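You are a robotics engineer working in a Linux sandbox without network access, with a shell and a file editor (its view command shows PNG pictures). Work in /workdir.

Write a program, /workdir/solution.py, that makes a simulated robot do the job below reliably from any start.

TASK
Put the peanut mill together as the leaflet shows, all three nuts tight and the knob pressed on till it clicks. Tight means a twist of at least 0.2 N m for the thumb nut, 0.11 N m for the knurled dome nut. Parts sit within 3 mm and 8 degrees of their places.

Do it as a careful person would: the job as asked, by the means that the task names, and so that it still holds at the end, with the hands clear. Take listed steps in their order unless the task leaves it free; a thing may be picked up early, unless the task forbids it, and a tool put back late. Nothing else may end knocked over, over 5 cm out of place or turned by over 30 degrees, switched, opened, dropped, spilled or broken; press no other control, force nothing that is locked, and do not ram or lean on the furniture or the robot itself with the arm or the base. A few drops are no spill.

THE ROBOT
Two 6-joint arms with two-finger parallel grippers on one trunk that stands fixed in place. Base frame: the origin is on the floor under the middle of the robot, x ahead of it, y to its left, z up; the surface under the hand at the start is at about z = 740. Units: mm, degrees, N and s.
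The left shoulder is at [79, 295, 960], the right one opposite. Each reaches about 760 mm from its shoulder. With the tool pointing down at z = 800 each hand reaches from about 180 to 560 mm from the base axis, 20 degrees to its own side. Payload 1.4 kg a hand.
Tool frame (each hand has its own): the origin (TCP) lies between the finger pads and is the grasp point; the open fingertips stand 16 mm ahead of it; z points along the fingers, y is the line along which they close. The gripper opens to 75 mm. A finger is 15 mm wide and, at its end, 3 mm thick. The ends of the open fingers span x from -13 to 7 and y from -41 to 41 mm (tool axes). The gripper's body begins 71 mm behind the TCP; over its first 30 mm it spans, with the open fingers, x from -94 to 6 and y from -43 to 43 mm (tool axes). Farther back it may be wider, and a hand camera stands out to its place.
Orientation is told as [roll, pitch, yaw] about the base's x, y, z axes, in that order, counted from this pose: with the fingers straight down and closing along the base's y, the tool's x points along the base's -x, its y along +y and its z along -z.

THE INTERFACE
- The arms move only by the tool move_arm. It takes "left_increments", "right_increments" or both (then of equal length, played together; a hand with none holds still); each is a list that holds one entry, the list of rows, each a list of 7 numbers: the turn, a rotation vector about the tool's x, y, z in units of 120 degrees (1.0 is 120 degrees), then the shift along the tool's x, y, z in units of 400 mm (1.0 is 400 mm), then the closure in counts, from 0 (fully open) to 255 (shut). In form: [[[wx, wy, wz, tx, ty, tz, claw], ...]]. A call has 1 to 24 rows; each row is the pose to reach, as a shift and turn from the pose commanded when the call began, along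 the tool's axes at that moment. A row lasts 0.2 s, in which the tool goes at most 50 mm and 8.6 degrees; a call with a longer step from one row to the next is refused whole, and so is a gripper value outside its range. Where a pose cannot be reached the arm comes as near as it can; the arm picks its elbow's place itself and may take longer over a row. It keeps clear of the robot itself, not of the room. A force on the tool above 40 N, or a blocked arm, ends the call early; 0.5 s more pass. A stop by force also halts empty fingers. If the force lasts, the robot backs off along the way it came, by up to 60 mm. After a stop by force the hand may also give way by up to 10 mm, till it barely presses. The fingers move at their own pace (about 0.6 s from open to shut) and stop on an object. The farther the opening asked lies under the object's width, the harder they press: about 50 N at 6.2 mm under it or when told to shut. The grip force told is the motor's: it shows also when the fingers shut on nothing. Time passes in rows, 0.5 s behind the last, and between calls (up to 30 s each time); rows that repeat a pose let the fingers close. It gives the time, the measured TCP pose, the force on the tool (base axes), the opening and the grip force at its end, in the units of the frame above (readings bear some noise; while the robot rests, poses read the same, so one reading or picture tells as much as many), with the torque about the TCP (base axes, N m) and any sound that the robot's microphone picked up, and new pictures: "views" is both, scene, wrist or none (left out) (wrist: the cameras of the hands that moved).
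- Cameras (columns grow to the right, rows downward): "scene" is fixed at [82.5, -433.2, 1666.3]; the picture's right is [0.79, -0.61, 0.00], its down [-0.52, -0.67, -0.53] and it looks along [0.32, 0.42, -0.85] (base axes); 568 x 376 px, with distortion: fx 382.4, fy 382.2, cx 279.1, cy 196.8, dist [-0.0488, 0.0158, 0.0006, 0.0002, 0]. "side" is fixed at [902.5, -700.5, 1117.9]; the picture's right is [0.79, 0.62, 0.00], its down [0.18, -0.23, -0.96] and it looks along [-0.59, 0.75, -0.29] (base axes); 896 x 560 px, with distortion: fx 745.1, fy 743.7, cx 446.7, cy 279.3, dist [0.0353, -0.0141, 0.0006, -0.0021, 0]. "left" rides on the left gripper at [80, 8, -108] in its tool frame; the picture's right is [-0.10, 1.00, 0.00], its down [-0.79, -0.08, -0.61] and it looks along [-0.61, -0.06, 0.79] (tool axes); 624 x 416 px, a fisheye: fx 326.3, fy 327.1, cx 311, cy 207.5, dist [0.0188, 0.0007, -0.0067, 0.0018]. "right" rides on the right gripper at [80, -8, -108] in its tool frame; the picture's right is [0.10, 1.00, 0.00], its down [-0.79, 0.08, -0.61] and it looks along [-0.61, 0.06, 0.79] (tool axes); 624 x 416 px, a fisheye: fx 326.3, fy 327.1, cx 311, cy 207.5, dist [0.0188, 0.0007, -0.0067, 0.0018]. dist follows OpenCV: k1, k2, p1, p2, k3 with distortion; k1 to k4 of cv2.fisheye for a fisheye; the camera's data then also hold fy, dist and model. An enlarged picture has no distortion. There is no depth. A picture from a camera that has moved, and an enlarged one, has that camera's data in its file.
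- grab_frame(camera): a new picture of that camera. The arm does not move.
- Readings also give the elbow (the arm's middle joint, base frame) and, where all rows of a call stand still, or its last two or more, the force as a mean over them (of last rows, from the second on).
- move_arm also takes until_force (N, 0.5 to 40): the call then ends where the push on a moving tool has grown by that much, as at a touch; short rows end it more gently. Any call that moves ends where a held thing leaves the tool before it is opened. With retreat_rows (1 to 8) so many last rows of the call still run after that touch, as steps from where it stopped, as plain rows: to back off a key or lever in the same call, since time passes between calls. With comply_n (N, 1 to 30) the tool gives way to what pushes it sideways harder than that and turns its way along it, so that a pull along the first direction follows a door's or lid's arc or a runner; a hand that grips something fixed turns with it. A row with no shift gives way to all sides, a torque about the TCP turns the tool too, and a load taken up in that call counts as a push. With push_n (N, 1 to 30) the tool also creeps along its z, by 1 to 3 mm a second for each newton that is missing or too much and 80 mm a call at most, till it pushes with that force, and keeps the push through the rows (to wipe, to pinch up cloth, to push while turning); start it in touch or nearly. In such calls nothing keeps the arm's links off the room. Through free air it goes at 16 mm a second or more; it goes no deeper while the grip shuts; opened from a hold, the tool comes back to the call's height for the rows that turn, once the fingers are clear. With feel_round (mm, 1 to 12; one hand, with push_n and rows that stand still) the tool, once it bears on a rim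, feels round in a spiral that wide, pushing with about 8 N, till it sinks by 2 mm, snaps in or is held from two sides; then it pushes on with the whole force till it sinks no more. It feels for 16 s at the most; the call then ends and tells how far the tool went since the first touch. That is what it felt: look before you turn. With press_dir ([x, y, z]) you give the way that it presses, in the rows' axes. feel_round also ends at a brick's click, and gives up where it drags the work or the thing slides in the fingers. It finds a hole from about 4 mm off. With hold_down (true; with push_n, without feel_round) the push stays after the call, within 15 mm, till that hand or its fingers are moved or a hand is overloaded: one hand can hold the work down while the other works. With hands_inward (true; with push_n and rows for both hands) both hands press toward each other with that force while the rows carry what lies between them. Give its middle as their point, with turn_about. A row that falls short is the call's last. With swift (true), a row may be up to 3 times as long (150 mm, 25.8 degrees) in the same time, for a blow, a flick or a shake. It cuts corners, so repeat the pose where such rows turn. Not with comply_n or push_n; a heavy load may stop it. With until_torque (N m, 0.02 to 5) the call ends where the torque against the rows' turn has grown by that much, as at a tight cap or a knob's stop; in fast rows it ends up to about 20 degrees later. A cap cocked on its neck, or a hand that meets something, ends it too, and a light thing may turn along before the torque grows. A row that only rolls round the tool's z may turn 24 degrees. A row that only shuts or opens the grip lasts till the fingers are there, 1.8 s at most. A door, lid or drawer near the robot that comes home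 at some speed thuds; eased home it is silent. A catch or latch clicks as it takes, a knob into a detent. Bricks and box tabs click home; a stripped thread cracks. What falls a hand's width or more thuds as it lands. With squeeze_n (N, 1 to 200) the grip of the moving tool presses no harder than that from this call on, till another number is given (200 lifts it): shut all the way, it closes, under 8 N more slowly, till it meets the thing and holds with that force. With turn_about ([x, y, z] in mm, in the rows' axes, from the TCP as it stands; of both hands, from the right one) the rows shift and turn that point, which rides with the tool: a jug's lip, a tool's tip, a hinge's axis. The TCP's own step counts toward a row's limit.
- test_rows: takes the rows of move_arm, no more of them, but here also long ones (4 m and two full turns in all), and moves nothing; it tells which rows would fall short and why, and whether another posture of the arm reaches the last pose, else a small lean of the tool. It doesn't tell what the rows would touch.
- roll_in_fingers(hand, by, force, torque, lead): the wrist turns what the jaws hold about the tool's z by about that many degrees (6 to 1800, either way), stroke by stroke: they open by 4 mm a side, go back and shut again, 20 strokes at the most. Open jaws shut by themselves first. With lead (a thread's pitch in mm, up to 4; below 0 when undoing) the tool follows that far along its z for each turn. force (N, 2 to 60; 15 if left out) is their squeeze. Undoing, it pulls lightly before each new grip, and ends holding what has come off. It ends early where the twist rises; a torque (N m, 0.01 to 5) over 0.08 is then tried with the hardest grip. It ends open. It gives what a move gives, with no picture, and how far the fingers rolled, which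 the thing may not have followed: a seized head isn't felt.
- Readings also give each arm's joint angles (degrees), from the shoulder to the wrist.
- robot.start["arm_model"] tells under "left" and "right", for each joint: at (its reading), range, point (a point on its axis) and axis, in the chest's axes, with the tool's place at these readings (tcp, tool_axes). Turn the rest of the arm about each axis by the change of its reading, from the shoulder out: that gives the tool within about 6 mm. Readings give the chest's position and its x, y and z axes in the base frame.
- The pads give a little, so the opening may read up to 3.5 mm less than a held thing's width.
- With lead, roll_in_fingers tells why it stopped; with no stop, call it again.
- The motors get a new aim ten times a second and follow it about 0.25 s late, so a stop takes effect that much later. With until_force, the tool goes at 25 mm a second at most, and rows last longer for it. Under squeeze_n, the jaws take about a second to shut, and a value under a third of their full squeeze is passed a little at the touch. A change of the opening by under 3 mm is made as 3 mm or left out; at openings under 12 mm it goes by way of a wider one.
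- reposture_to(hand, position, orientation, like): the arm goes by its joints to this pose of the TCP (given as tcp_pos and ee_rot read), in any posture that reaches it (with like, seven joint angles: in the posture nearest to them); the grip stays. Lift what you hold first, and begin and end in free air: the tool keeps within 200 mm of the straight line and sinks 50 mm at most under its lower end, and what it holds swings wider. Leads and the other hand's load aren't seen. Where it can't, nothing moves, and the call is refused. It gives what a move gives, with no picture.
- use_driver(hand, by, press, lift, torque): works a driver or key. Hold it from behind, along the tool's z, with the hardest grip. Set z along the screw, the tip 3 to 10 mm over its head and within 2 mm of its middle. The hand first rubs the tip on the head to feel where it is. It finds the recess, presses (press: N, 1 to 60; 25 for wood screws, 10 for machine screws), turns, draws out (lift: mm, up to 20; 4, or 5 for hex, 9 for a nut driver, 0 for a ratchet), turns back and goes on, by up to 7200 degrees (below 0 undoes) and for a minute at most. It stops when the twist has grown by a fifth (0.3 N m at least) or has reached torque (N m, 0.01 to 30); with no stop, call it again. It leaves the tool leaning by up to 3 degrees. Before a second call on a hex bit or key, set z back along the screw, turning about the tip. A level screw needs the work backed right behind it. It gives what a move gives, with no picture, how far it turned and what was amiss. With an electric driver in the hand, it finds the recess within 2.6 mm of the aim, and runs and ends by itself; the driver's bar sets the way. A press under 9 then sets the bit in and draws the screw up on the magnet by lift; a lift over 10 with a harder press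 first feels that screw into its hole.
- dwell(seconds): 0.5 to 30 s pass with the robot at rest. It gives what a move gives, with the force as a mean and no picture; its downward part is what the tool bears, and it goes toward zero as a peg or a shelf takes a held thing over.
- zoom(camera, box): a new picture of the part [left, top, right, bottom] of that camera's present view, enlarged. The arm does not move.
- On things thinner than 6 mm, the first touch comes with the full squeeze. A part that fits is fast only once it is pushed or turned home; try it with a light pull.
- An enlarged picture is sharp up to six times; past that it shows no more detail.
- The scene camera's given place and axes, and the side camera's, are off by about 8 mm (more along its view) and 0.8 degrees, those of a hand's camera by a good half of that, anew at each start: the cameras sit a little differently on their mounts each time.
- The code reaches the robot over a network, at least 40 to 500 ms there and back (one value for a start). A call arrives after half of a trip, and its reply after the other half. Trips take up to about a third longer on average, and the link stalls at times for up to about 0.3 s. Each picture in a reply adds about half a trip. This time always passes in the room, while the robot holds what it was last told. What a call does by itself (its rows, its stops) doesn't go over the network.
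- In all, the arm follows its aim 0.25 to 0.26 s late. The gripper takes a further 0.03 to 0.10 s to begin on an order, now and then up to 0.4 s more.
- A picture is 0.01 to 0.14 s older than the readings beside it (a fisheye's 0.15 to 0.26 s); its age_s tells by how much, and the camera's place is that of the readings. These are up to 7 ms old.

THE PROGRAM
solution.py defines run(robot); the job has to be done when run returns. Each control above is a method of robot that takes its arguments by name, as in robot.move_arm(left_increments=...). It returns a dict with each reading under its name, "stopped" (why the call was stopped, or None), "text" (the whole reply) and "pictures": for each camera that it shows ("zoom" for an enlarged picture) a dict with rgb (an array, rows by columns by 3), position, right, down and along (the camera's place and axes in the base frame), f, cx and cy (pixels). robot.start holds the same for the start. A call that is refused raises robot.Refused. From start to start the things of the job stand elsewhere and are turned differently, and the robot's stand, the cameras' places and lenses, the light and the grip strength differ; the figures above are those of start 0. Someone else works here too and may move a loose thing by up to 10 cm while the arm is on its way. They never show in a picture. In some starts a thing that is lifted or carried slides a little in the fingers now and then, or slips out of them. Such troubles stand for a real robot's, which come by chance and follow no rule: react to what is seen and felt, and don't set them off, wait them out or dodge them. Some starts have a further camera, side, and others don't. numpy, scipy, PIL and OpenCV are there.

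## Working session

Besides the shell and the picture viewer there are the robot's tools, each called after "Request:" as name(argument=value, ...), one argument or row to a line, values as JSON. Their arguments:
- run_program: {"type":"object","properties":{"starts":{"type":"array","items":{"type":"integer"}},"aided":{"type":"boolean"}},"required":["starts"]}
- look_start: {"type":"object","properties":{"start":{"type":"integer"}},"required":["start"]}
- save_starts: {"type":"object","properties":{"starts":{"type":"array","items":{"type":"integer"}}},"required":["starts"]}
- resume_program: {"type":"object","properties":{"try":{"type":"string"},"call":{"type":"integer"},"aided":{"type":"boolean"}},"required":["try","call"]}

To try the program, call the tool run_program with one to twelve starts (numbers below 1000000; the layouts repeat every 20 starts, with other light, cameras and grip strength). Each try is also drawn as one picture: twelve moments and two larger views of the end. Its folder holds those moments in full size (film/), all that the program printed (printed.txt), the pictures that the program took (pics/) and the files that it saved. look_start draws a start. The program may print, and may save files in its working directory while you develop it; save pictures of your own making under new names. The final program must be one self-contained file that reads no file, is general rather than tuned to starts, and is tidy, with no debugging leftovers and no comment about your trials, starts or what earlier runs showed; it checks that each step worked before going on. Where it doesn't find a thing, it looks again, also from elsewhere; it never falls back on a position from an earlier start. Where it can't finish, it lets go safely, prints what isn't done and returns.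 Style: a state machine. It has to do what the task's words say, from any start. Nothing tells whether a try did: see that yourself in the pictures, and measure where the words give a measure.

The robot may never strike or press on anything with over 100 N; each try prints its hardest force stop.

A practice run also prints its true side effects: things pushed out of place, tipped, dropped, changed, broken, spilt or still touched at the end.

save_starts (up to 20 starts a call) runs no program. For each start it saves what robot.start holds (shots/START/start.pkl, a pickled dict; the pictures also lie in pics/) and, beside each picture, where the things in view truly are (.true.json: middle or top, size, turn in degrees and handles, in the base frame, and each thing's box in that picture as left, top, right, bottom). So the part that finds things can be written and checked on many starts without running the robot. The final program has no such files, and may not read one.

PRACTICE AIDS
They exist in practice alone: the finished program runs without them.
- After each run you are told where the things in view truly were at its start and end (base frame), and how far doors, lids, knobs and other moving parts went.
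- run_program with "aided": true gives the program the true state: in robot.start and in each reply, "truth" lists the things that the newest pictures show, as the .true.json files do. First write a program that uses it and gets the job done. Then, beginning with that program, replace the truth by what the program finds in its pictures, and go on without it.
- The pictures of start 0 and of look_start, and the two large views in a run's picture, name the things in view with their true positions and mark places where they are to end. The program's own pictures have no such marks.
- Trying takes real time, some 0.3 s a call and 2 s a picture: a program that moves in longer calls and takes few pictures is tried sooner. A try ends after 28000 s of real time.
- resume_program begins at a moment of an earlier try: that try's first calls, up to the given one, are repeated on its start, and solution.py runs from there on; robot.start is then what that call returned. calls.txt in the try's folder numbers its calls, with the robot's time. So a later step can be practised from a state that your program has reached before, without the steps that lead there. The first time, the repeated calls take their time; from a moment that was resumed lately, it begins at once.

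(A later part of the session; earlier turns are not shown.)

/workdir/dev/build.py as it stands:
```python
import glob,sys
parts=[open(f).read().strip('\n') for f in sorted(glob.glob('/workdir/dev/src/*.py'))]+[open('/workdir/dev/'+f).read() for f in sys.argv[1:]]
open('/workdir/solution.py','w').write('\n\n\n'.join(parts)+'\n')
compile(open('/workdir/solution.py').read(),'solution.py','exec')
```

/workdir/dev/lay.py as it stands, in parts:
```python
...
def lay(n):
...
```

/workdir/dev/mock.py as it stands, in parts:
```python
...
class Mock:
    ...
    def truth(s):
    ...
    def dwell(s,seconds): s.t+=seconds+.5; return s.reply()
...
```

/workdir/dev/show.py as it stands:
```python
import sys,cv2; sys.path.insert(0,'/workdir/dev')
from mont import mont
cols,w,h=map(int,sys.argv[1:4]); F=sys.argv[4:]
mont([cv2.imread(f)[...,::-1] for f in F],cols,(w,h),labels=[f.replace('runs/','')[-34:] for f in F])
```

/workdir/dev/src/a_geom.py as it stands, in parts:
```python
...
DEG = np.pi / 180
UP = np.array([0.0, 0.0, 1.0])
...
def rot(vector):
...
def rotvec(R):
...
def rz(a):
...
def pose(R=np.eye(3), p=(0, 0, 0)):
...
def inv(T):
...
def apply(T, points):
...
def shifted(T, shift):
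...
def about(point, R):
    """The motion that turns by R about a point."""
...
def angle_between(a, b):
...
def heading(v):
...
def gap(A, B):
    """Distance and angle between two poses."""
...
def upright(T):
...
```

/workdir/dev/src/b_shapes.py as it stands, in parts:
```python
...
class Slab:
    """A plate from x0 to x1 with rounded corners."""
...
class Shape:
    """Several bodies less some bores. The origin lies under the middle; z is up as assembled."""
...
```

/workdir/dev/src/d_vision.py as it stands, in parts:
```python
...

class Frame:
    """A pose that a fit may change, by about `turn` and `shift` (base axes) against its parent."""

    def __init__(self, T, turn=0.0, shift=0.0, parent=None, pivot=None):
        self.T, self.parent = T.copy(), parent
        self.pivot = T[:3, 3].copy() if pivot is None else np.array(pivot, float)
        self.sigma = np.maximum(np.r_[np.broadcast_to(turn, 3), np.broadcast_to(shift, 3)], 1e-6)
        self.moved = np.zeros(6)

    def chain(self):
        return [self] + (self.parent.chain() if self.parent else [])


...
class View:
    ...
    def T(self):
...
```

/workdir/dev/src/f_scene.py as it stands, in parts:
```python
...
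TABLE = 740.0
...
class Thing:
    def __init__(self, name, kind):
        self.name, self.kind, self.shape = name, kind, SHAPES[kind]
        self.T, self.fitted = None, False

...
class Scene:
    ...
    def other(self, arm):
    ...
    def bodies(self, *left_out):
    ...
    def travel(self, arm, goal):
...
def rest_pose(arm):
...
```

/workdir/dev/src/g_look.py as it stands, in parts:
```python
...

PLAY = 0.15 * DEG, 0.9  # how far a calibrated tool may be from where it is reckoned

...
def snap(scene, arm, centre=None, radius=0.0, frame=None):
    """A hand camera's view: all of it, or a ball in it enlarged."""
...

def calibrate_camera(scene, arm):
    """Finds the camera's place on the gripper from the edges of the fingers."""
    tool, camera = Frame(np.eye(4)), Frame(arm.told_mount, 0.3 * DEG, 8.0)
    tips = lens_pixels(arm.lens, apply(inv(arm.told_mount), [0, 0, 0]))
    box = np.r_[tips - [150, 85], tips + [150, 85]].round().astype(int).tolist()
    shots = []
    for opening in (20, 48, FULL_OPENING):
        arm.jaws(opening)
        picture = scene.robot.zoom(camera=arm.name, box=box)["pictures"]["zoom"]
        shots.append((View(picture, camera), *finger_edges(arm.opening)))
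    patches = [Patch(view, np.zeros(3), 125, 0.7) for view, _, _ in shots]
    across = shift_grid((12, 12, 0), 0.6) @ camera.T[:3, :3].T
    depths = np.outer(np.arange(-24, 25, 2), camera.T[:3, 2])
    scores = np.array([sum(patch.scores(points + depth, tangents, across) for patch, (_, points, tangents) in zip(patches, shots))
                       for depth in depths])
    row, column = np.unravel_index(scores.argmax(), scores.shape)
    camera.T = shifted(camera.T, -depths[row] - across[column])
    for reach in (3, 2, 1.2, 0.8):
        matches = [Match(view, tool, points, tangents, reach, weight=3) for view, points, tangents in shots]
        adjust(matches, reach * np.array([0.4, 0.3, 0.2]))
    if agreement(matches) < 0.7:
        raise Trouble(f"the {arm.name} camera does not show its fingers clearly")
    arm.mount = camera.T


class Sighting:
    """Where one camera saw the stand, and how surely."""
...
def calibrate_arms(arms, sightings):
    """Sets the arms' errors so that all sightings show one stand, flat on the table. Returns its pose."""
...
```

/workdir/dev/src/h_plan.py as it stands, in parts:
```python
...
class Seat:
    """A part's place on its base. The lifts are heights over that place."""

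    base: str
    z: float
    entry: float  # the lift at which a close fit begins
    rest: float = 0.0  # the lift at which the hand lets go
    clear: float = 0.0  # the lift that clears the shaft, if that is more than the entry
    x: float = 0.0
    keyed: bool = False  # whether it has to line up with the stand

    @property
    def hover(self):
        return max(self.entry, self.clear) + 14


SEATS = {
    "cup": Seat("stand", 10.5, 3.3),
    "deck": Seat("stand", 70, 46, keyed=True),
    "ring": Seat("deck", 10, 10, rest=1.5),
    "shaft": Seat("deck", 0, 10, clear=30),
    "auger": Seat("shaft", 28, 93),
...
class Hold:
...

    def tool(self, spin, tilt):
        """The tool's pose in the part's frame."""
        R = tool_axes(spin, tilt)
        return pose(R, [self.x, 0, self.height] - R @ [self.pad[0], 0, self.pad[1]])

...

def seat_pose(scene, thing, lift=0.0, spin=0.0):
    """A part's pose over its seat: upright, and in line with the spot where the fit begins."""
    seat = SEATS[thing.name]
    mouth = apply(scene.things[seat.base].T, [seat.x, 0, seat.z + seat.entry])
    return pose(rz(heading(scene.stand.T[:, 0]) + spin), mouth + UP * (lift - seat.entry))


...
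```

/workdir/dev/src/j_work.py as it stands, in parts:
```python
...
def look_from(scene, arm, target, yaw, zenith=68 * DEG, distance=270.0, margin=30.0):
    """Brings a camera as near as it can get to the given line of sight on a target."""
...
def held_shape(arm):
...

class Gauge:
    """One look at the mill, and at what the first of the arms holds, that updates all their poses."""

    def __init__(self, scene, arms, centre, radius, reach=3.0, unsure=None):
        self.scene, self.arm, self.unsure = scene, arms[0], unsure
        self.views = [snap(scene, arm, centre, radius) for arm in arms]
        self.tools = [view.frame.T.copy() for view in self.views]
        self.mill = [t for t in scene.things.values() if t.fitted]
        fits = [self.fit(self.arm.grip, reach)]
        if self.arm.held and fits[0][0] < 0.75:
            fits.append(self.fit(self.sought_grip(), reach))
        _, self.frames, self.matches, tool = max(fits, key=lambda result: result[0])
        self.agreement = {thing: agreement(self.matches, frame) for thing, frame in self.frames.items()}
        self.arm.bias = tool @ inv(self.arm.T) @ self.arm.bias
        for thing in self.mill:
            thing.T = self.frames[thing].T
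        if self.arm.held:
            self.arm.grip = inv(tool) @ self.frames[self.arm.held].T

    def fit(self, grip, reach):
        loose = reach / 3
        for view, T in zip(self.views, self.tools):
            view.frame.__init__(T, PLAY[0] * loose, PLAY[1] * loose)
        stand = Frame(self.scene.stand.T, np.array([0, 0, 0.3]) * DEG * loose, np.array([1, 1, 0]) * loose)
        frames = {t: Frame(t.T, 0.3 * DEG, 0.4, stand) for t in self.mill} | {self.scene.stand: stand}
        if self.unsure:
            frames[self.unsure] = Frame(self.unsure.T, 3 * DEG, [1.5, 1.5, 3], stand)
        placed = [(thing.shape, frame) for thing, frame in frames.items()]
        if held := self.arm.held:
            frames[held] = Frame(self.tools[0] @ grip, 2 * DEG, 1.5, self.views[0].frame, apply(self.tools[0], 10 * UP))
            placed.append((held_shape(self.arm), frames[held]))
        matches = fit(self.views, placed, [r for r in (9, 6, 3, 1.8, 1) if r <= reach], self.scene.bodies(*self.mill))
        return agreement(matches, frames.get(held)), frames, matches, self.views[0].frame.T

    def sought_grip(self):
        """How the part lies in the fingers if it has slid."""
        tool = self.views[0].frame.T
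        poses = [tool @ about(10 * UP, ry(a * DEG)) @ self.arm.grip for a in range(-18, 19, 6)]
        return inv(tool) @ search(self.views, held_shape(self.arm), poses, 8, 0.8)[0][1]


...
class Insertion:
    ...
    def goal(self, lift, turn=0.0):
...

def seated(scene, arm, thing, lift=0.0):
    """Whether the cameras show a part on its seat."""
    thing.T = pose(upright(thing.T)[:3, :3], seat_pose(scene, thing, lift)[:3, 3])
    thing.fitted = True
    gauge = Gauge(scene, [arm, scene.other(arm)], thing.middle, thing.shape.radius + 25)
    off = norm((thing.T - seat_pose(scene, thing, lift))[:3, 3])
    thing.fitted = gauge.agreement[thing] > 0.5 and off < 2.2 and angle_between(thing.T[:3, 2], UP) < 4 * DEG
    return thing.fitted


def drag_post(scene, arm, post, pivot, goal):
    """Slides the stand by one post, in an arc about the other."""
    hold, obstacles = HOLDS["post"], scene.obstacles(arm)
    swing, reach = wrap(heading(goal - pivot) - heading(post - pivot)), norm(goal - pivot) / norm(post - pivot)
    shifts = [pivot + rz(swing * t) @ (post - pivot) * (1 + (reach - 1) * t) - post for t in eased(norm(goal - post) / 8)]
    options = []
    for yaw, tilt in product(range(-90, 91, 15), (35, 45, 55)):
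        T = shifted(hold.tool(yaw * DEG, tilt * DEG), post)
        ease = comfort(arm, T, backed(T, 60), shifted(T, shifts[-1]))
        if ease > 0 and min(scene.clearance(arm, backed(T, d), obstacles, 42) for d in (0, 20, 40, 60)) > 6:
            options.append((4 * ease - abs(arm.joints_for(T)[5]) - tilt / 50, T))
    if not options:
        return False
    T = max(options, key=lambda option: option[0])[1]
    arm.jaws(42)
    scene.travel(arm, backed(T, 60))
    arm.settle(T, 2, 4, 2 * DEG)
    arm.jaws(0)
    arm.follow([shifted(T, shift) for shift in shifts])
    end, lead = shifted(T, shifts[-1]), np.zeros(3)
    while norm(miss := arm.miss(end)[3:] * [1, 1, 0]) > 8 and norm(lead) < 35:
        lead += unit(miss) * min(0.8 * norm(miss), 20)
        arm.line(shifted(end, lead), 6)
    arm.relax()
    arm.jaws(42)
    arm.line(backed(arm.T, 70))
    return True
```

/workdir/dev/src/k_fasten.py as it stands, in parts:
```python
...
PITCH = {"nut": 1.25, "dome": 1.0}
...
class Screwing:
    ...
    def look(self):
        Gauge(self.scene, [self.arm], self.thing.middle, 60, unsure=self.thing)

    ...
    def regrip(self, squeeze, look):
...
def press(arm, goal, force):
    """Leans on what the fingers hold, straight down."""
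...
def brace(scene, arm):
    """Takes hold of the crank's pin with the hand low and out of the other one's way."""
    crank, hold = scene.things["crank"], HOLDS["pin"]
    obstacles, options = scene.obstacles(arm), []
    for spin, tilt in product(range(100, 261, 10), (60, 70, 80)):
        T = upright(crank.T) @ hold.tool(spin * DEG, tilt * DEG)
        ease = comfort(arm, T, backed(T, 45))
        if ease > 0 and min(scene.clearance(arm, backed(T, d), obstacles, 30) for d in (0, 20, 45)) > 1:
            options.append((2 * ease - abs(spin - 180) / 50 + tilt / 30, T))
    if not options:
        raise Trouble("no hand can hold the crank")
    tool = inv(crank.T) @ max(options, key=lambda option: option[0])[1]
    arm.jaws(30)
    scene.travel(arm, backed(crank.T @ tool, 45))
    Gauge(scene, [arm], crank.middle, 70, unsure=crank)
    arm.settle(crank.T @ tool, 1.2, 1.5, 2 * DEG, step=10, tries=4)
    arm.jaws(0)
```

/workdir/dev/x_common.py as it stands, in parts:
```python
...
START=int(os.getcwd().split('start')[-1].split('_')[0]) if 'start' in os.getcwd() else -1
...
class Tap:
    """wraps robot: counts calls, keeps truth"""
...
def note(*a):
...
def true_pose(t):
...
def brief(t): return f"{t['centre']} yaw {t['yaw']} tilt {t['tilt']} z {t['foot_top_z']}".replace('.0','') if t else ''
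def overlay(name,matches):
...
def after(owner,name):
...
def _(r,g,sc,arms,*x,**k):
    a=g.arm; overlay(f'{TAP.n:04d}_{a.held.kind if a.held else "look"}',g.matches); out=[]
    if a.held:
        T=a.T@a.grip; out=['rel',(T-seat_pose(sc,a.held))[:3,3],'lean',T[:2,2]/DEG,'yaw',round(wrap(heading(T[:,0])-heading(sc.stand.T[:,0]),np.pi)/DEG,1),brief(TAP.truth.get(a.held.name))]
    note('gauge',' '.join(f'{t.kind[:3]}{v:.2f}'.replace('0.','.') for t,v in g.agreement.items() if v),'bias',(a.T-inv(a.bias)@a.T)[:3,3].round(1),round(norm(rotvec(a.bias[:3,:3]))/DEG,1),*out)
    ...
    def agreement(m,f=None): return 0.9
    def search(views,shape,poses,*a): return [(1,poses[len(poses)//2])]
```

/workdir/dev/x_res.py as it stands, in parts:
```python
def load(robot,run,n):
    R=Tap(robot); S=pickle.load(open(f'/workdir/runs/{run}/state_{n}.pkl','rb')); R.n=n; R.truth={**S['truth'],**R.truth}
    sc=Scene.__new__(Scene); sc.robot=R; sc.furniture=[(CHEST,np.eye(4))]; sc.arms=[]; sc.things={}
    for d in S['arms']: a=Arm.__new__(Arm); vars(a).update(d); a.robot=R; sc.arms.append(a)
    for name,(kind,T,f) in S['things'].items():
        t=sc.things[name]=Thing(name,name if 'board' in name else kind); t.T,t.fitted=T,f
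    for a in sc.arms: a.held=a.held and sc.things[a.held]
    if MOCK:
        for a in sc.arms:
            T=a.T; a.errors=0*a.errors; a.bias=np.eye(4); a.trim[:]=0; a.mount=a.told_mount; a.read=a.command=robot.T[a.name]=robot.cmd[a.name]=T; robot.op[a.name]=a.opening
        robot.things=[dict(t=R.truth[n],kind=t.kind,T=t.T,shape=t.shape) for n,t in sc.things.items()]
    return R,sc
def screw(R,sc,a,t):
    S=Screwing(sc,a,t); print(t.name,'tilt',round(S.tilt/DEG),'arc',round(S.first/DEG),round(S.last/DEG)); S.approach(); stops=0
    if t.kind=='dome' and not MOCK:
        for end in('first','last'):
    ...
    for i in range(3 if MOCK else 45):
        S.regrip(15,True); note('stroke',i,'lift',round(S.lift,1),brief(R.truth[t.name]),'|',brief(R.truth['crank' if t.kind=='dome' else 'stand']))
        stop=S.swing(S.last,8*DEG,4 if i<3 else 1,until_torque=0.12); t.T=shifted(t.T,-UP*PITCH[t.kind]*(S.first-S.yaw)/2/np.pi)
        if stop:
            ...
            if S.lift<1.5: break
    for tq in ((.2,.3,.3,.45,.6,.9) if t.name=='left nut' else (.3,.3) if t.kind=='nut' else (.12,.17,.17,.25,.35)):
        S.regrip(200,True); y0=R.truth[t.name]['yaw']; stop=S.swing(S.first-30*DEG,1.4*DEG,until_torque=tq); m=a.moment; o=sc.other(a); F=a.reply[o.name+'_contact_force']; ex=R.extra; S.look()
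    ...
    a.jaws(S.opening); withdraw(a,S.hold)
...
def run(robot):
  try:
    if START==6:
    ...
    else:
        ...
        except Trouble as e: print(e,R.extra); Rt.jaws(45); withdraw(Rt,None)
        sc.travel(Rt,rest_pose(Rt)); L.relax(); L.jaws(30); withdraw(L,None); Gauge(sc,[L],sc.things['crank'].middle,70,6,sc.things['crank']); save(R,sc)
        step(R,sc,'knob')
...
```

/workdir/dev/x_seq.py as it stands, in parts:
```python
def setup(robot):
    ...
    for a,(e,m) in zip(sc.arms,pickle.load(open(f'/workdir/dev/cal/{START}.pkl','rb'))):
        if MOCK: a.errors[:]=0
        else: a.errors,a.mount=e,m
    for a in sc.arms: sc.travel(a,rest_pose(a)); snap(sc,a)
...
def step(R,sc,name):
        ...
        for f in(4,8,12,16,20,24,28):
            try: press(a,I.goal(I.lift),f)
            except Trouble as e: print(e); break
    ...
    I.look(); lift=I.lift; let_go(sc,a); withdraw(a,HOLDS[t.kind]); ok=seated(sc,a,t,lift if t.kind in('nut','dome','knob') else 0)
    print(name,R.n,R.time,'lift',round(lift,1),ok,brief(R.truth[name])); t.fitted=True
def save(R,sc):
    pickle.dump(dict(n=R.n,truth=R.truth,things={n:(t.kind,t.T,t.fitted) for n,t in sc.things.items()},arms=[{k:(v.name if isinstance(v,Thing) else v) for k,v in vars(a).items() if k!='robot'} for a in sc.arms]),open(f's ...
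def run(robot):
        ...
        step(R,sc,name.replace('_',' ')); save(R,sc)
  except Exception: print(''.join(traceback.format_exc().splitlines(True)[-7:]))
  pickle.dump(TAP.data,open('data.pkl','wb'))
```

View /workdir/m.png

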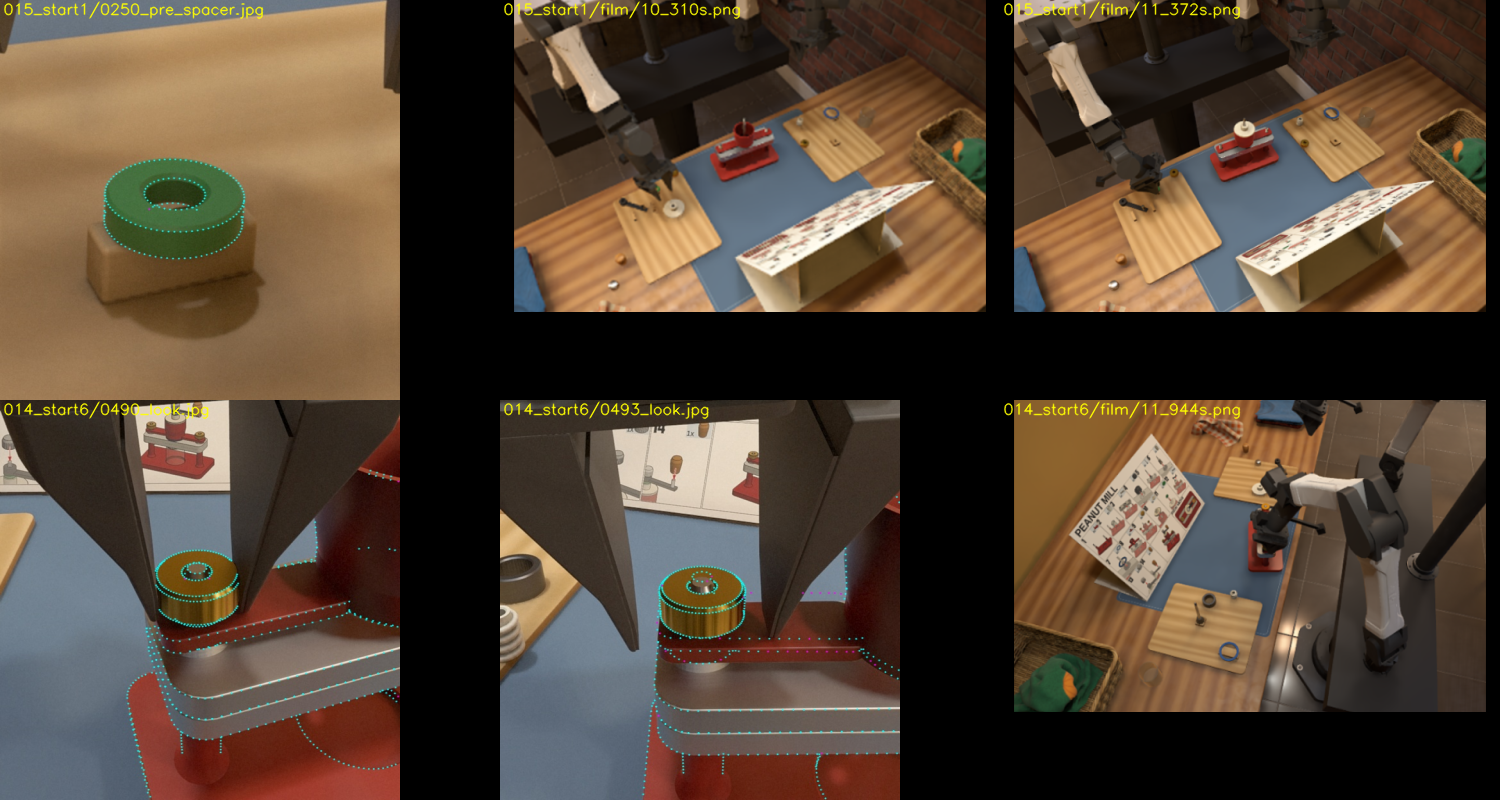

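```bash
cd /workdir/dev
python3 - <<'E'
import pickle
S=pickle.load(open('/workdir/runs/013_start1/state_246.pkl','rb')); print(list(S['things']))
from lay import lay
for n in range(20):
    D=lay(n); print(n,{k:(v['centre'][:2],v['yaw']) for k,v in D.items() if 'board' in k},D.get('spacer',{}).get('centre'),D.get('seal',{}).get('centre'),[(k,v['centre'],v['size'],v['foot_top_z']) for k,v in D.items() if ' ' in k][:1])
E
cat > ed.py <<'E'
def sub(f,a,b,n=1):
    f=f if f.startswith(('x_','mock','lib')) else 'src/'+f
    s=open('/workdir/dev/'+f).read(); assert a in s,(f,a); open('/workdir/dev/'+f,'w').write(s.replace(a,b) if n==0 else s.replace(a,b,n))
def cut(f,a,b,new):
    f=f if f.startswith(('x_','mock','lib')) else 'src/'+f
    s=open('/workdir/dev/'+f).read(); i=s.index(a); j=s.index(b,i) if b else len(s); open('/workdir/dev/'+f,'w').write(s[:i]+new+s[j:])
E
grep -ho '"name": "[^"]*"' ../shots/*/pics/*.true.json | sort | uniq -c | tr '\n' ' '
```

```text
['stand', 'cup', 'deck', 'ring', 'shaft', 'auger', 'seal', 'hopper', 'lid', 'spacer', 'crank', 'left nut', 'right nut', 'dome', 'knob', 'left board']
0 {'board_l': ([460.0, 325.0], -90.0)} [331.0, -261.0, 760.0] [375.0, 387.0, 760.0] []
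1 {'board_l': ([510.0, 375.0], -90.0)} [405.0, -205.0, 760.0] [425.0, 437.0, 760.0] []
2 {'board_r': ([610.0, -325.0], -90.0)} [505.0, -305.0, 760.0] [525.0, 337.0, 760.0] []
3 {'board_l': ([460.0, 175.0], -90.0)} [355.0, -405.0, 760.0] [375.0, 237.0, 760.0] []
4 {'board_l': ([510.0, 175.0], -90.0)} [405.0, -405.0, 760.0] [425.0, 237.0, 760.0] []
5 {'board_r': ([560.0, -325.0], -90.0)} [455.0, -305.0, 760.0] [475.0, 337.0, 760.0] []
6 {'board_r': ([510.0, -325.0], -90.0)} [405.0, -305.0, 760.0] [425.0, 337.0, 760.0] []
7 {'board_r': ([460.0, -375.0], -90.0)} [355.0, -355.0, 760.0] [375.0, 287.0, 760.0] []
8 {'board_l': ([510.0, 175.0], -90.0)} [414.0, -413.0, 760.0] [425.0, 237.0, 760.0] []
9 {'board_r': ([560.0, -325.0], -90.0)} [455.0, -305.0, 760.0] [475.0, 337.0, 760.0] []
10 {'board_r': ([551.0, -338.0], -105.0)} [455.0, -290.0, 760.0] [475.0, 337.0, 760.0] []
11 {'board_l': ([560.0, 275.0], -90.0)} [455.0, -305.0, 760.0] [475.0, 337.0, 760.0] []
12 {'board_r': ([536.0, -325.0], -90.0)} [431.0, -305.0, 760.0] [475.0, 337.0, 760.0] []
13 {'board_r': ([460.0, -275.0], -90.0)} [355.0, -255.0, 760.0] [371.0, 389.0, 760.0] []
14 {'board_r': ([460.0, -425.0], -90.0)} [355.0, -405.0, 760.0] [375.0, 237.0, 760.0] []
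15 {'board_l': ([560.0, 325.0], -90.0)} [455.0, -255.0, 760.0] [475.0, 387.0, 760.0] []
16 {'board_r': ([555.0, -340.0], -90.0)} [450.0, -320.0, 760.0] [475.0, 337.0, 760.0] []
17 {'board_l': ([560.0, 275.0], -90.0)} [455.0, -305.0, 760.0] [475.0, 337.0, 760.0] []
18 {'board_r': ([546.0, -334.0], -86.0)} [440.0, -321.0, 760.0] [475.0, 337.0, 760.0] []
19 {'board_l': ([505.0, 274.0], -91.0)} [405.0, -305.0, 760.0] [421.0, 337.0, 760.0] []
     36 "name": "burr board"      80 "name": "burr ring"      80 "name": "burr shaft"      80 "name": "catch cup"      44 "name": "crank board"      80 "name": "crank knob"      80 "name": "crank spacer"      80 "name": "feed auger"      80 "name": "hopper lid"      80 "name": "knurled dome nut"      80 "name": "mill crank"      80 "name": "mill deck"      80 "name": "mill hopper"      80 "name": "mill stand"      80 "name": "seal ring"     160 "name": "thumb nut" 
```

```bash
cd /workdir/dev; python3 - <<'E'
from ed import *
cut('d_vision.py','class Frame:','    def chain','''class Frame:
    """A pose that a fit may change against its parent, to within about `turn` and `shift` (base axes) of `home`."""

    def __init__(self, T, turn=0.0, shift=0.0, parent=None, pivot=None, home=None):
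        self.T, self.parent = T.copy(), parent
        self.pivot = T[:3, 3].copy() if pivot is None else np.array(pivot, float)
        self.sigma = np.maximum(np.r_[np.broadcast_to(turn, 3), np.broadcast_to(shift, 3)], 1e-6)
        home = T if home is None else home
        self.moved = np.r_[rotvec(T[:3, :3] @ home[:3, :3].T), (T - home)[:3, 3]]

''')
sub('f_scene.py','self.T, self.fitted = None, False','self.T, self.fitted, self.lift = None, False, 0.0')
sub('h_plan.py','def seat_pose','''def design_pose(scene, thing):
    """Where a fitted part is if all parts under it sit just as they should."""
    if thing is scene.stand:
        return thing.T
    seat = SEATS[thing.name]
    return pose(upright(thing.T)[:3, :3], apply(design_pose(scene, scene.things[seat.base]), [seat.x, 0, seat.z + thing.lift]))


def seat_pose''')
cut('j_work.py','class Gauge:','    def sought_grip','''class Gauge:
    """One look at the mill, and at what the first of the arms holds, that updates all their poses."""

    def __init__(self, scene, arms, centre, radius, reach=3.0):
        self.scene, self.arms, self.arm = scene, arms, arms[0]
        self.views = [snap(scene, arm, centre, radius) for arm in arms]
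        self.mill = [t for t in scene.things.values() if t.fitted]
        fits = [self.fit(self.arm.grip, reach)]
        if self.arm.held and fits[0][0] < 0.75:
            fits.append(self.fit(self.sought_grip(), reach))
        _, self.agreement, placed, tools = max(fits, key=lambda result: result[0])
        for arm, view, tool in zip(arms, self.views, tools):
            arm.bias = tool @ inv(arm.T) @ arm.bias
            view.frame.__init__(tool)
        for thing in self.mill:
            thing.T = placed[thing]
        if self.arm.held:
            self.arm.grip = inv(tools[0]) @ placed[self.arm.held]

    def fit(self, grip, reach):
        for arm, view in zip(self.arms, self.views):
            view.frame.__init__(arm.T, *PLAY, home=inv(arm.bias) @ arm.T)
        stand = Frame(self.scene.stand.T, np.array([0, 0, 0.1]) * DEG * reach, np.array([0.3, 0.3, 0]) * reach)
        frames = {t: Frame(t.T, np.array([0.4, 0.4, 4 if t.kind == "crank" else 0.3]) * DEG, [0.4, 0.4, 2 if t.lift else 0.3],
                           stand, home=design_pose(self.scene, t)) for t in self.mill} | {self.scene.stand: stand}
        placed = [(thing.shape, frame) for thing, frame in frames.items()]
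        if held := self.arm.held:
            frames[held] = Frame(self.arm.T @ grip, 2 * DEG, 1.5, self.views[0].frame, apply(self.arm.T, 10 * UP))
            placed.append((held_shape(self.arm), frames[held]))
        matches = fit(self.views, placed, [r for r in (9, 6, 3, 1.8, 1) if r <= reach], self.scene.bodies(*self.mill))
        return (agreement(matches, frames.get(held)), {thing: agreement(matches, frame) for thing, frame in frames.items()},
                {thing: frame.T for thing, frame in frames.items()}, [view.frame.T for view in self.views])

''')
cut('j_work.py','def seated','def drag_post','''def seated(scene, arm, thing, lift=0.0):
    """Measures where a part that was let go has come to rest. Returns whether that is `lift` over its seat."""
    wanted = pose(upright(thing.T)[:3, :3], seat_pose(scene, thing, lift)[:3, 3])
    fall, middle = max(thing.T[2, 3] - wanted[2, 3], 0), apply(wanted, thing.shape.middle)
    thing.T = wanted
    views = Gauge(scene, [arm, scene.other(arm)], middle + UP * fall / 2, thing.shape.radius + fall / 2 + 25).views
    tips = [about(middle, rot(rz(way)[:, 0] * 5 / thing.shape.radius)) for way in np.arange(8) * np.pi / 4]
    poses = [shifted(tip @ wanted, UP * (fall / 2 + 3)) for tip in [np.eye(4)] + tips]
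    others = scene.bodies(thing)
    elsewhere = search(views, thing.shape, poses, (3, 3, fall / 2 + 6), 0.5 * thing.shape.pitch, others)[0][1]
    (score, T), (rival, rival_T) = (refined(views, thing.shape, T, (1.8, 1), others) for T in (wanted, elsewhere))
    thing.T, thing.lift = rival_T if rival > score + 0.03 else T, lift
    thing.fitted = score > 0.55 and gap(thing.T, wanted)[0] < 2.2 + (lift > 0) and angle_between(thing.T[:3, 2], UP) < 5 * DEG
    return thing.fitted


''')
sub('g_look.py','def calibrate_camera','''def refined(views, shape, T, reaches, others=()):
    """Fits a single shape. Returns its agreement and its pose."""
    frame = Frame(T, 4 * DEG, 4.0, pivot=apply(T, shape.middle))
    return agreement(fit(views, [(shape, frame)], reaches, others)), frame.T


def calibrate_camera''')
sub('g_look.py','PLAY = 0.15 * DEG, 0.9','PLAY = 0.2 * DEG, 1.1')
sub('k_fasten.py','''        Gauge(self.scene, [self.arm], self.thing.middle, 60, unsure=self.thing)''','''        Gauge(self.scene, [self.arm], self.thing.middle, 60)
        self.thing.lift += (self.thing.T - design_pose(self.scene, self.thing))[2, 3]''')
cut('k_fasten.py','    @property\n    def lift','    def tool','')
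sub('k_fasten.py',', 70, unsure=crank)',', 70)')
sub('x_common.py','''"look"}',g.matches)''','''"look"}',TAP.matches)''')
sub('x_common.py','if MOCK:\n','''@after(globals(),'seated')
def _(r,sc,a,t,*x): overlay(f'{TAP.n:04d}_seated_{t.kind}',TAP.matches); note('seated',t.name,r,round(agreement(TAP.matches),2),(t.T-seat_pose(sc,t))[:3,3],t.T[:2,2]/DEG,brief(TAP.truth.get(t.name)))
def add_boards(sc,truth):
    for n,p,o in(('left board','seal',[-62,-85,0]),('right board','spacer',[-20,-105,0])):
        if n not in sc.things: t=truth[p]; R=rz(t['yaw']*DEG); sc.things[n]=Thing(n,n); sc.things[n].T=pose(R,np.r_[t['centre'][:2],740]-R@o)
if MOCK:
''')
sub('x_res.py','    for a in sc.arms: a.held','    add_boards(sc,R.truth)\n    for a in sc.arms: a.held')
sub('x_res.py',"for n,t in sc.things.items()]","for n,t in sc.things.items() if n in R.truth]")
sub('x_res.py','S.lift','t.lift',0)
sub('x_res.py',"t.T=shifted(t.T,-UP*PITCH[t.kind]*(S.first-S.yaw)/2/np.pi)","t.lift-=PITCH[t.kind]*(S.first-S.yaw)/2/np.pi")
sub('x_res.py',"S.regrip(15,True)","S.regrip(10,True)")
sub('x_res.py',"until_torque=0.12","until_torque=0.1")
sub('x_res.py',",70,6,sc.things['crank'])",",70,6)")
sub('x_res.py',"(.12,.17,.17,.25,.35)","(.12,.2,.2,.3)")
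sub('x_res.py',"splitlines(True)[-7:]","splitlines(True)[-1:]")
sub('x_seq.py',"; t.fitted=True\n","; t.fitted=True; t.T=t.T if ok else design_pose(sc,t)\n")
sub('x_seq.py',"press(a,I.goal(I.lift),f)","press(a,I.goal(max(I.lift,0)),f)")
E
python3 build.py x_common.py x_seq.py x_res.py && timeout 500 python3 mock.py 1 2>&1 | cut -c1-200 | grep -v "^tq\|^press" | tail -20
```

```text
spacer 275 44.4 lift 1.5 True [431.5, 80.7, 905.7] yaw -36.7 tilt 0 z [903.2, 0]
crank 305 94.8 lift -1.0 True [461, 65.8, 917] yaw -26.7 tilt 0 z [905.7, 0]
dome 333 141.4 lift 5.5 True [431.5, 80.6, 931.8] yaw 143.3 tilt 0 z [924.2, 0]
dome tilt 40 arc 9 -81
knob 424 308.0 lift -138.9 True [391.2, -31.9, 787] yaw 3.4 tilt 0 z [772.7, 0]
mock 1 sim 309 pics 50 cpu 19
```

```bash
cd /workdir/dev; grep -n "def setup" -A24 x_phys.py | cut -c1-260; python3 - <<'E'
import pickle,numpy as np
for n in range(20):
    S=pickle.load(open(f'/workdir/shots/{n}/start.pkl','rb')); print(n,np.round(S['left_tcp_pos']).astype(int),np.round(S['right_tcp_pos']).astype(int),end=' | ')
E
```

```text
1:def setup(robot):
2-    R=Tap(robot); sc=Scene(R); 
3-    def sync(names=None):
4-        for n,t in R.truth.items():
5-            if names is None or n in names: sc.things.setdefault(n,Thing(n,NAMES[t['name']])).T=true_pose(t)
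6-    sync(); st=sc.things['stand']; f=f'/workdir/dev/cal/{START}.pkl'
7-    if MOCK:
8-        for a in sc.arms: a.errors[:]=0
9-        return R,sc,sync
10-    if os.path.exists(f):
11-        for a,(e,m) in zip(sc.arms,pickle.load(open(f,'rb'))): a.errors,a.mount=e,m
12-        return R,sc,sync
13-    S=[]
14-    for a in sc.arms: sc.travel(a,rest_pose(a))
15-    for a in sc.arms:
16-        X=st.T[:3,3]+[0,0,35]; az=heading(X-a.shoulder)
17-        for i,(d,zen,da) in enumerate([(330,45,0),(300,45,35),(280,60,20),(280,60,-20),(300,45,-35),(300,32,0)]):
18-            T=next((T for k in range(0,30,4) for T in [view_pose(a,X,d+k,(zen+k/2)*DEG,az+da*DEG*(1-k/50))] if a.slack(T)>0 and sc.clearance(a,T,sc.obstacles(a))>20),None)
19-            if T is None: print('skip',i); continue
20-            sc.travel(a,T)
21-            if i==0 and not MOCK: t0=time.process_time(); calibrate_camera(sc,a); print('mount',(inv(a.told_mount)@a.mount)[:3,3],time.process_time()-t0)
22-            a.note(R.dwell(seconds=0.5)); t0=time.process_time()
23-            s=Sighting(a,snap(sc,a,X,135),st); S.append(s); st.T=calibrate_arms(sc.arms,S)
24-            print(a.name,i,round(s.agreement,2),st.T[:3,3],round(heading(st.T[:,0])/DEG,2),round(time.process_time()-t0,1))
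25-        sc.travel(a,rest_pose(a))
0 [333 214 995] [322 -91 965] | 1 [333 211 996] [ 295 -413  964] | 2 [ 261  467 1004] [ 264 -462  966] | 3 [298 400 961] [ 208 -513  999] | 4 [298 402 963] [ 211 -513  965] | 5 [ 262  460 1009] [ 261 -467 1012] | 6 [266 461 964] [ 348 -186  965] | 7 [293 418 963] [ 334 -289  965] | 8 [321  87 966] [ 367 -242  965] | 9 [261 464 992] [ 263 -463  964] | 10 [ 266  459 1001] [ 258 -468  963] | 11 [269 456 964] [ 258 -470 1011] | 12 [258 469 963] [ 264 -458  965] | 13 [286 172 995] [ 276 -439  963] | 14 [304 392 963] [ 285 -273  965] | 15 [258 472 964] [ 268 -458  964] | 16 [263 462 964] [ 261 -465  964] | 17 [267 455 963] [ 255 -469 1019] | 18 [278 443 963] [ 247 -485  965] | 19 [267 456 964] [ 256 -470  963] | 
```

```bash
cd /workdir/dev; cat > src/i_find.py <<'E'
# ----------------------------------------------------------------------------
# Finding things.
# ----------------------------------------------------------------------------

UNKNOWN = Shape([Slab(200, 900, 1400, 1, TABLE, TABLE + 125)], pitch=60), np.eye(4)


def glance(scene, arm, target, yaw, zenith, distance, radius=None):
    """Goes to look at a target. The view's pose is taken as it is reckoned."""
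    look_from(scene, arm, np.array(target, float), yaw, zenith, distance)
    scene.robot.dwell(seconds=0.5)
    view = snap(scene, arm, target if radius else None, radius)
    view.frame.__init__(view.frame.T)
    return view


def survey(scene, arm):
    """Pictures of an arm's half of the table."""
    lanes = [(170, 20), (300, 0), (400, -8)]
    spots = [(430, 32, 330, *lane) for lane in lanes[::-1]] + [(640, 48, 370, *lane) for lane in lanes]
    return [glance(scene, arm, [x, y * arm.side - 25, TABLE], yaw * arm.side * DEG, zenith * DEG, distance)
            for x, zenith, distance, y, yaw in spots]


def sight_stand(scene, arm, sightings):
    """Looks at the stand from all round, and calibrates the arms with each new sighting."""
    for distance, zenith, turn in (330, 45, 0), (300, 45, 35), (280, 60, 20), (280, 60, -20), (300, 45, -35), (300, 32, 0):
        target = apply(scene.stand.T, 35 * UP)
        view = glance(scene, arm, target, heading(target - arm.shoulder) + turn * DEG, zenith * DEG, distance, 135)
        sighting = Sighting(arm, view, scene.stand)
        if sighting.agreement > 0.6:
            sightings.append(sighting)
            scene.stand.T = calibrate_arms(scene.arms, sightings)
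E
cat > x_data.py <<'E'
def pack(v): return dict(pic={k:x for k,x in v.picture.items()},T=v.frame.T,mount=v.mount,other=v.hands[1][1].T)
_run=run
def run(robot):
  if START<20 and not(MOCK and START==5): return _run(robot)
  try:
    R=Tap(robot); sc=Scene(R); D={}; sc.furniture.append(UNKNOWN)
    for a in sc.arms: sc.travel(a,rest_pose(a))
    for a in sc.arms:
        look_from(sc,a,np.array([520,-50,740.]),-a.side*32*DEG,45*DEG,400)
        if not MOCK: calibrate_camera(sc,a)
        D['first',a.name]=pack(snap(sc,a)); sc.travel(a,rest_pose(a))
    st=sc.things['stand']=Thing('stand','stand'); st.T=true_pose(R.truth['stand']); S=[]
    for a in sc.arms: sight_stand(sc,a,S); sc.travel(a,rest_pose(a))
    for a in sc.arms: D[a.name]=[pack(v) for v in survey(sc,a)]; sc.travel(a,rest_pose(a))
    D['truth']=R.truth; D['stand']=st.T; D['cal']=[(a.errors,a.mount) for a in sc.arms]; pickle.dump(D,open('survey.pkl','wb'))
    print(len(S),round(min(s.agreement for s in S),2),st.T[:2,3]-R.truth['stand']['centre'][:2])
  except Exception: print(''.join(traceback.format_exc().splitlines(True)[-3:]))
E
python3 build.py x_common.py x_seq.py x_res.py x_data.py && timeout 500 python3 mock.py 5 2>&1 | cut -c1-200; grep -v "^#" /tmp/mock/start5/calls.log | grep "look_from" | awk '{print $3,$6,$7,$8,$10,$11}' | tr '\n' ' '
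```

```text
12 0.9 [ 0. -0.]
mock 5 sim 122 pics 26 cpu 2
l [379.06, 29.02, 960.53] -25.81, -31.65] r [378.55, -130.09, 960.93] -25.76, 31.79] l [478.09, 41.95, 946.32] -25.9, -30.56] l [486.88, -24.78, 926.13] -25.29, 4.69] l [467.27, 2.98, 923.43] -30.61, -10.24] l [503.26, 72.87, 922.62] -30.99, -50.8] l [535.16, 72.04, 925.02] -25.91, -65.92] l [502.81, 27.03, 930.14] -22.91, -30.6] r [475.88, -57.85, 947.88] -25.88, 29.08] r [532.64, -89.87, 926.57] -25.88, 64.43] r [500.36, -89.84, 924.07] -30.96, 49.31] r [465.79, -18.29, 924.87] -30.59, 8.76] r [486.32, 9.3, 927.68] -25.27, -6.18] r [501.08, -43.53, 931.74] -22.89, 29.11] l [357.95, 378.64, 929.26] -12.32, -8.02] l [358.35, 267.41, 929.51] -12.36, 0.07] l [364.71, 111.68, 930.98] -11.96, 20.16] l [500.73, 84.4, 931.31] -28.14, 20.51] l [489.98, 267.4, 929.69] -28.65, 0.17] l [490.29, 389.82, 929.39] -28.59, -8.11] r [357.16, -429.05, 931.36] -12.26, 8.05] r [357.72, -317.82, 931.32] -12.37, -0.03] r [364.31, -161.7, 932.38] -12.05, -20.14] r [499.92, -134.18, 932.46] -28.23, -20.46] r [488.82, -317.82, 931.24] -28.65, -0.07] r [488.95, -440.31, 931.2] -28.52, 8.19] 
```

Request:
resume_program(
  try="013_start1",
  call=246,
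  aided=true,
)

```text
start 1: the program ran to its end; ended at 920 s after 312 calls; force stops 0; side effects: pm crank is still touched; picture: runs/016_start1/film.png
truly, at the start (base frame, mm): mill stand middle [482.0, 93.0, 798.0], turned -134.0 degrees; catch cup middle [508.0, 520.0, 767.0], turned -15.0 degrees; mill deck middle [610.0, 375.0, 761.0], turned -90.0 degrees; burr ring middle [478.0, 342.0, 759.0], turned -108.0 degrees; burr shaft middle [530.0, 370.0, 809.0], turned -90.0 degrees; feed auger middle [405.0, 315.0, 764.0], turned 28.0 degrees; seal ring middle [425.0, 437.0, 760.0], turned -90.0 degrees; mill hopper middle [607.0, -225.0, 774.0], turned -90.0 degrees; hopper lid middle [488.0, -186.0, 761.0], turned -132.0 degrees; crank spacer middle [405.0, -205.0, 760.0], turned -90.0 degrees; mill crank middle [418.0, -283.0, 760.0], turned 41.0 degrees; thumb nut middle [487.0, 276.0, 756.0], turned 169.0 degrees; thumb nut middle [376.0, -136.0, 756.0], turned 78.0 degrees; knurled dome nut middle [607.0, -409.0, 749.0], turned 89.0 degrees; crank knob middle [558.0, -368.0, 759.0], turned -44.0 degrees; burr board middle [510.0, 375.0, 749.0], turned -90.0 degrees
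truly, at the end (base frame, mm): mill stand middle [431.0, 81.0, 798.0], turned -96.0 degrees; catch cup middle [508.0, 520.0, 767.0], turned -15.0 degrees; mill deck middle [431.0, 81.0, 822.0], turned -96.0 degrees; burr ring middle [432.0, 81.0, 830.0], turned 175.0 degrees; burr shaft middle [432.0, 83.0, 871.0], turned 102.0 degrees; feed auger middle [405.0, 315.0, 764.0], turned 29.0 degrees; seal ring middle [425.0, 437.0, 760.0], turned -90.0 degrees; mill hopper middle [432.0, 82.0, 860.0], turned -96.0 degrees; hopper lid middle [432.0, 83.0, 891.0], turned -95.0 degrees; crank spacer middle [432.0, 83.0, 906.0], turned -26.0 degrees; mill crank middle [462.0, 69.0, 921.0], turned -24.0 degrees; thumb nut middle [487.0, 276.0, 756.0], turned 169.0 degrees; thumb nut middle [376.0, -136.0, 756.0], turned 78.0 degrees; knurled dome nut middle [432.0, 84.0, 930.0], turned 105.0 degrees; crank knob middle [558.0, -368.0, 759.0], turned -44.0 degrees; peanut mill leaflet middle [801.0, 101.0, 873.0], turned -91.0 degrees
spacer 284 406.1 lift 3.3 True [431, 81, 906] yaw -19 tilt 0 z [903, 908]
crank 325 468.8 lift 0.3 True [463, 69, 918] yaw -24 tilt 4 z [903, 933]
dome 362 524.3 lift 7.9 True [432, 82, 936] yaw 143 tilt 0 z [927, 945]
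dome tilt 40 arc 10 -80
first every row is in reach
last every row is in reach
26 526 stop after 9 lift 7.4 [-0.09 -0.06  0.01] [921.0, 940.0]
Refused: row 3 steps farther than a row can; nothing moved
```

```bash
cd /workdir; grep "stroke" runs/016_start1/notes.log | awk 'NR%4==1' | cut -c1-170; grep "seated\|crank turned" runs/016_start1/notes.log | cut -c1-170; tail -14 runs/016_start1/calls.log | cut -c1-210; ls runs/016_start1/state*; python3 dev/show.py 2 760 380 runs/016_start1/*seated_crank.jpg runs/016_start1/*seated_dome.jpg $(ls runs/016_start1/*look.jpg | tail -1) $(ls runs/016_start1/film/* | tail -1)
```

```text
# 382 stroke 0 lift 13.3 [433, 83, 936] yaw 144 tilt 1 z [927, 946] | [464, 69, 920] yaw -23 tilt 2 z [908, 933]
# 406 stroke 4 lift 12.3 [433, 82, 935] yaw 160 tilt 1 z [926, 945] | [464, 69, 921] yaw -23 tilt 2 z [908, 933]
# 426 stroke 8 lift 11.5 [433, 83, 934] yaw 177 tilt 1 z [925, 944] | [464, 69, 921] yaw -24 tilt 1 z [908, 933]
# 446 stroke 12 lift 10.4 [433, 83, 934] yaw -169 tilt 1 z [924, 943] | [464, 69, 921] yaw -24 tilt 1 z [908, 933]
# 471 stroke 16 lift 9.7 [432, 83, 933] yaw -153 tilt 1 z [923, 942] | [463, 69, 920] yaw -24 tilt 1 z [908, 933]
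# 493 stroke 20 lift 8.4 [432, 83, 932] yaw -140 tilt 1 z [922, 941] | [463, 69, 920] yaw -24 tilt 1 z [908, 933]
# 513 stroke 24 lift 7.6 [432, 83, 931] yaw -121 tilt 1 z [921, 940] | [463, 69, 920] yaw -24 tilt 1 z [908, 933]
# 541 stroke 28 lift 7.6 [432, 83, 930] yaw 107 tilt 1 z [921, 940] | [462, 69, 920] yaw -24 tilt 1 z [908, 932]
# 284 seated spacer True 0.97 [-0.05 -0.22  0.51] [-0.15  0.38] [431, 81, 906] yaw -19 tilt 0 z [903, 908]
# 318 crank turned -53.620947473136084 260.0
# 325 seated crank True 0.84 [-0.1  -0.33  0.77] [1.88 2.09] [463, 69, 918] yaw -24 tilt 4 z [903, 933]
# 362 seated dome True 1.0 [ 0.84 -0.99  7.89] [-0.15  0.21] [432, 82, 936] yaw 143 tilt 0 z [927, 945]
546 896.7 l regrip>settle>line 7 [461.0, 127.6, 1014.6] [-5.7, -43.0, 18.1] F [-0.1, 0.1, -1.2] M [-0.02, -0.05, 0.03] 38.0 0.1  
547 897.8 l regrip>settle>line 2 [457.1, 129.9, 1015.3] [-4.6, -42.4, 16.8] F [0.3, 0.0, -0.9] M [-0.03, -0.05, 0.01] 38.0 0.1  
548 898.8 l regrip>settle>line 2 [457.7, 130.6, 1015.4] [-4.9, -42.0, 16.6] F [-0.8, 0.8, -0.5] M [-0.02, -0.03, 0.02] 38.0 0.1  
549 902.0 l screw>regrip>jaws 2 squeeze_n=10 [456.7, 130.4, 1016.3] [-5.1, -42.2, 16.6] F [-1.0, -0.1, -1.2] M [-0.02, 0.01, 0.02] 0.0 32.3  
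# 549 stroke 29 lift 9.0 [432, 84, 930] yaw 106 tilt 1 z [921, 940] | [462, 69, 920] yaw -24 tilt 1 z [908, 933]
550 907.1 l screw>swing>follow 14 until_torque=0.1 [458.9, 132.4, 1015.0] [-3.9, -45.1, -76.9] F [-7.2, -0.2, -2.8] M [-0.04, 0.04, 0.03] 0.0 32.7  
551 908.3 l screw>regrip>jaws 2 squeeze_n=200 [459.2, 132.8, 1015.3] [-3.9, -45.1, -76.9] F [0.6, 0.2, 0.6] M [0.01, 0.03, -0.04] 38.0 0.1  
552 910.5 l regrip>swing>follow 8 swift=True [457.0, 131.5, 1016.4] [-5.5, -42.1, 16.9] F [-2.0, 1.4, -0.9] M [-0.03, 0.0, 0.0] 38.0 0.1  
# 553 gauge dec.60 sha.64 hop.51 lid.59 spa.79 cra.76 dom.60 bias [-160.2 -193.4 -176.2] 3.6
554 914.5 l regrip>settle>line 15 [573.7, 272.6, 1143.0] [-9.1, -47.1, 21.2] F [-2.4, 0.3, -2.7] M [0.01, -0.01, 0.02] 38.0 0.1  
555 915.5 l regrip>settle>line 2 [573.6, 273.8, 1143.7] [-7.1, -47.7, 19.9] F [4.4, 0.2, 3.7] M [0.0, 0.05, -0.01] 38.0 0.1  
556 916.6 l regrip>settle>line 2 [573.5, 272.9, 1143.5] [-5.9, -47.9, 19.1] F [1.3, -0.1, 0.9] M [-0.06, -0.02, -0.02] 38.0 0.1  
557 919.6 l screw>regrip>jaws 2 squeeze_n=10 [573.8, 273.0, 1142.7] [-5.4, -48.0, 18.5] F [1.5, -0.9, 0.9] M [0.02, 0.02, 0.0] 0.0 10.4  
# 557 stroke 30 lift 21.8 [432, 84, 930] yaw 105 tilt 1 z [921, 940] | [462, 69, 921] yaw -24 tilt 1 z [908, 933]
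runs/016_start1/state_284.pkl
runs/016_start1/state_325.pkl
runs/016_start1/state_362.pkl
runs/016_start1/state_369.pkl
```

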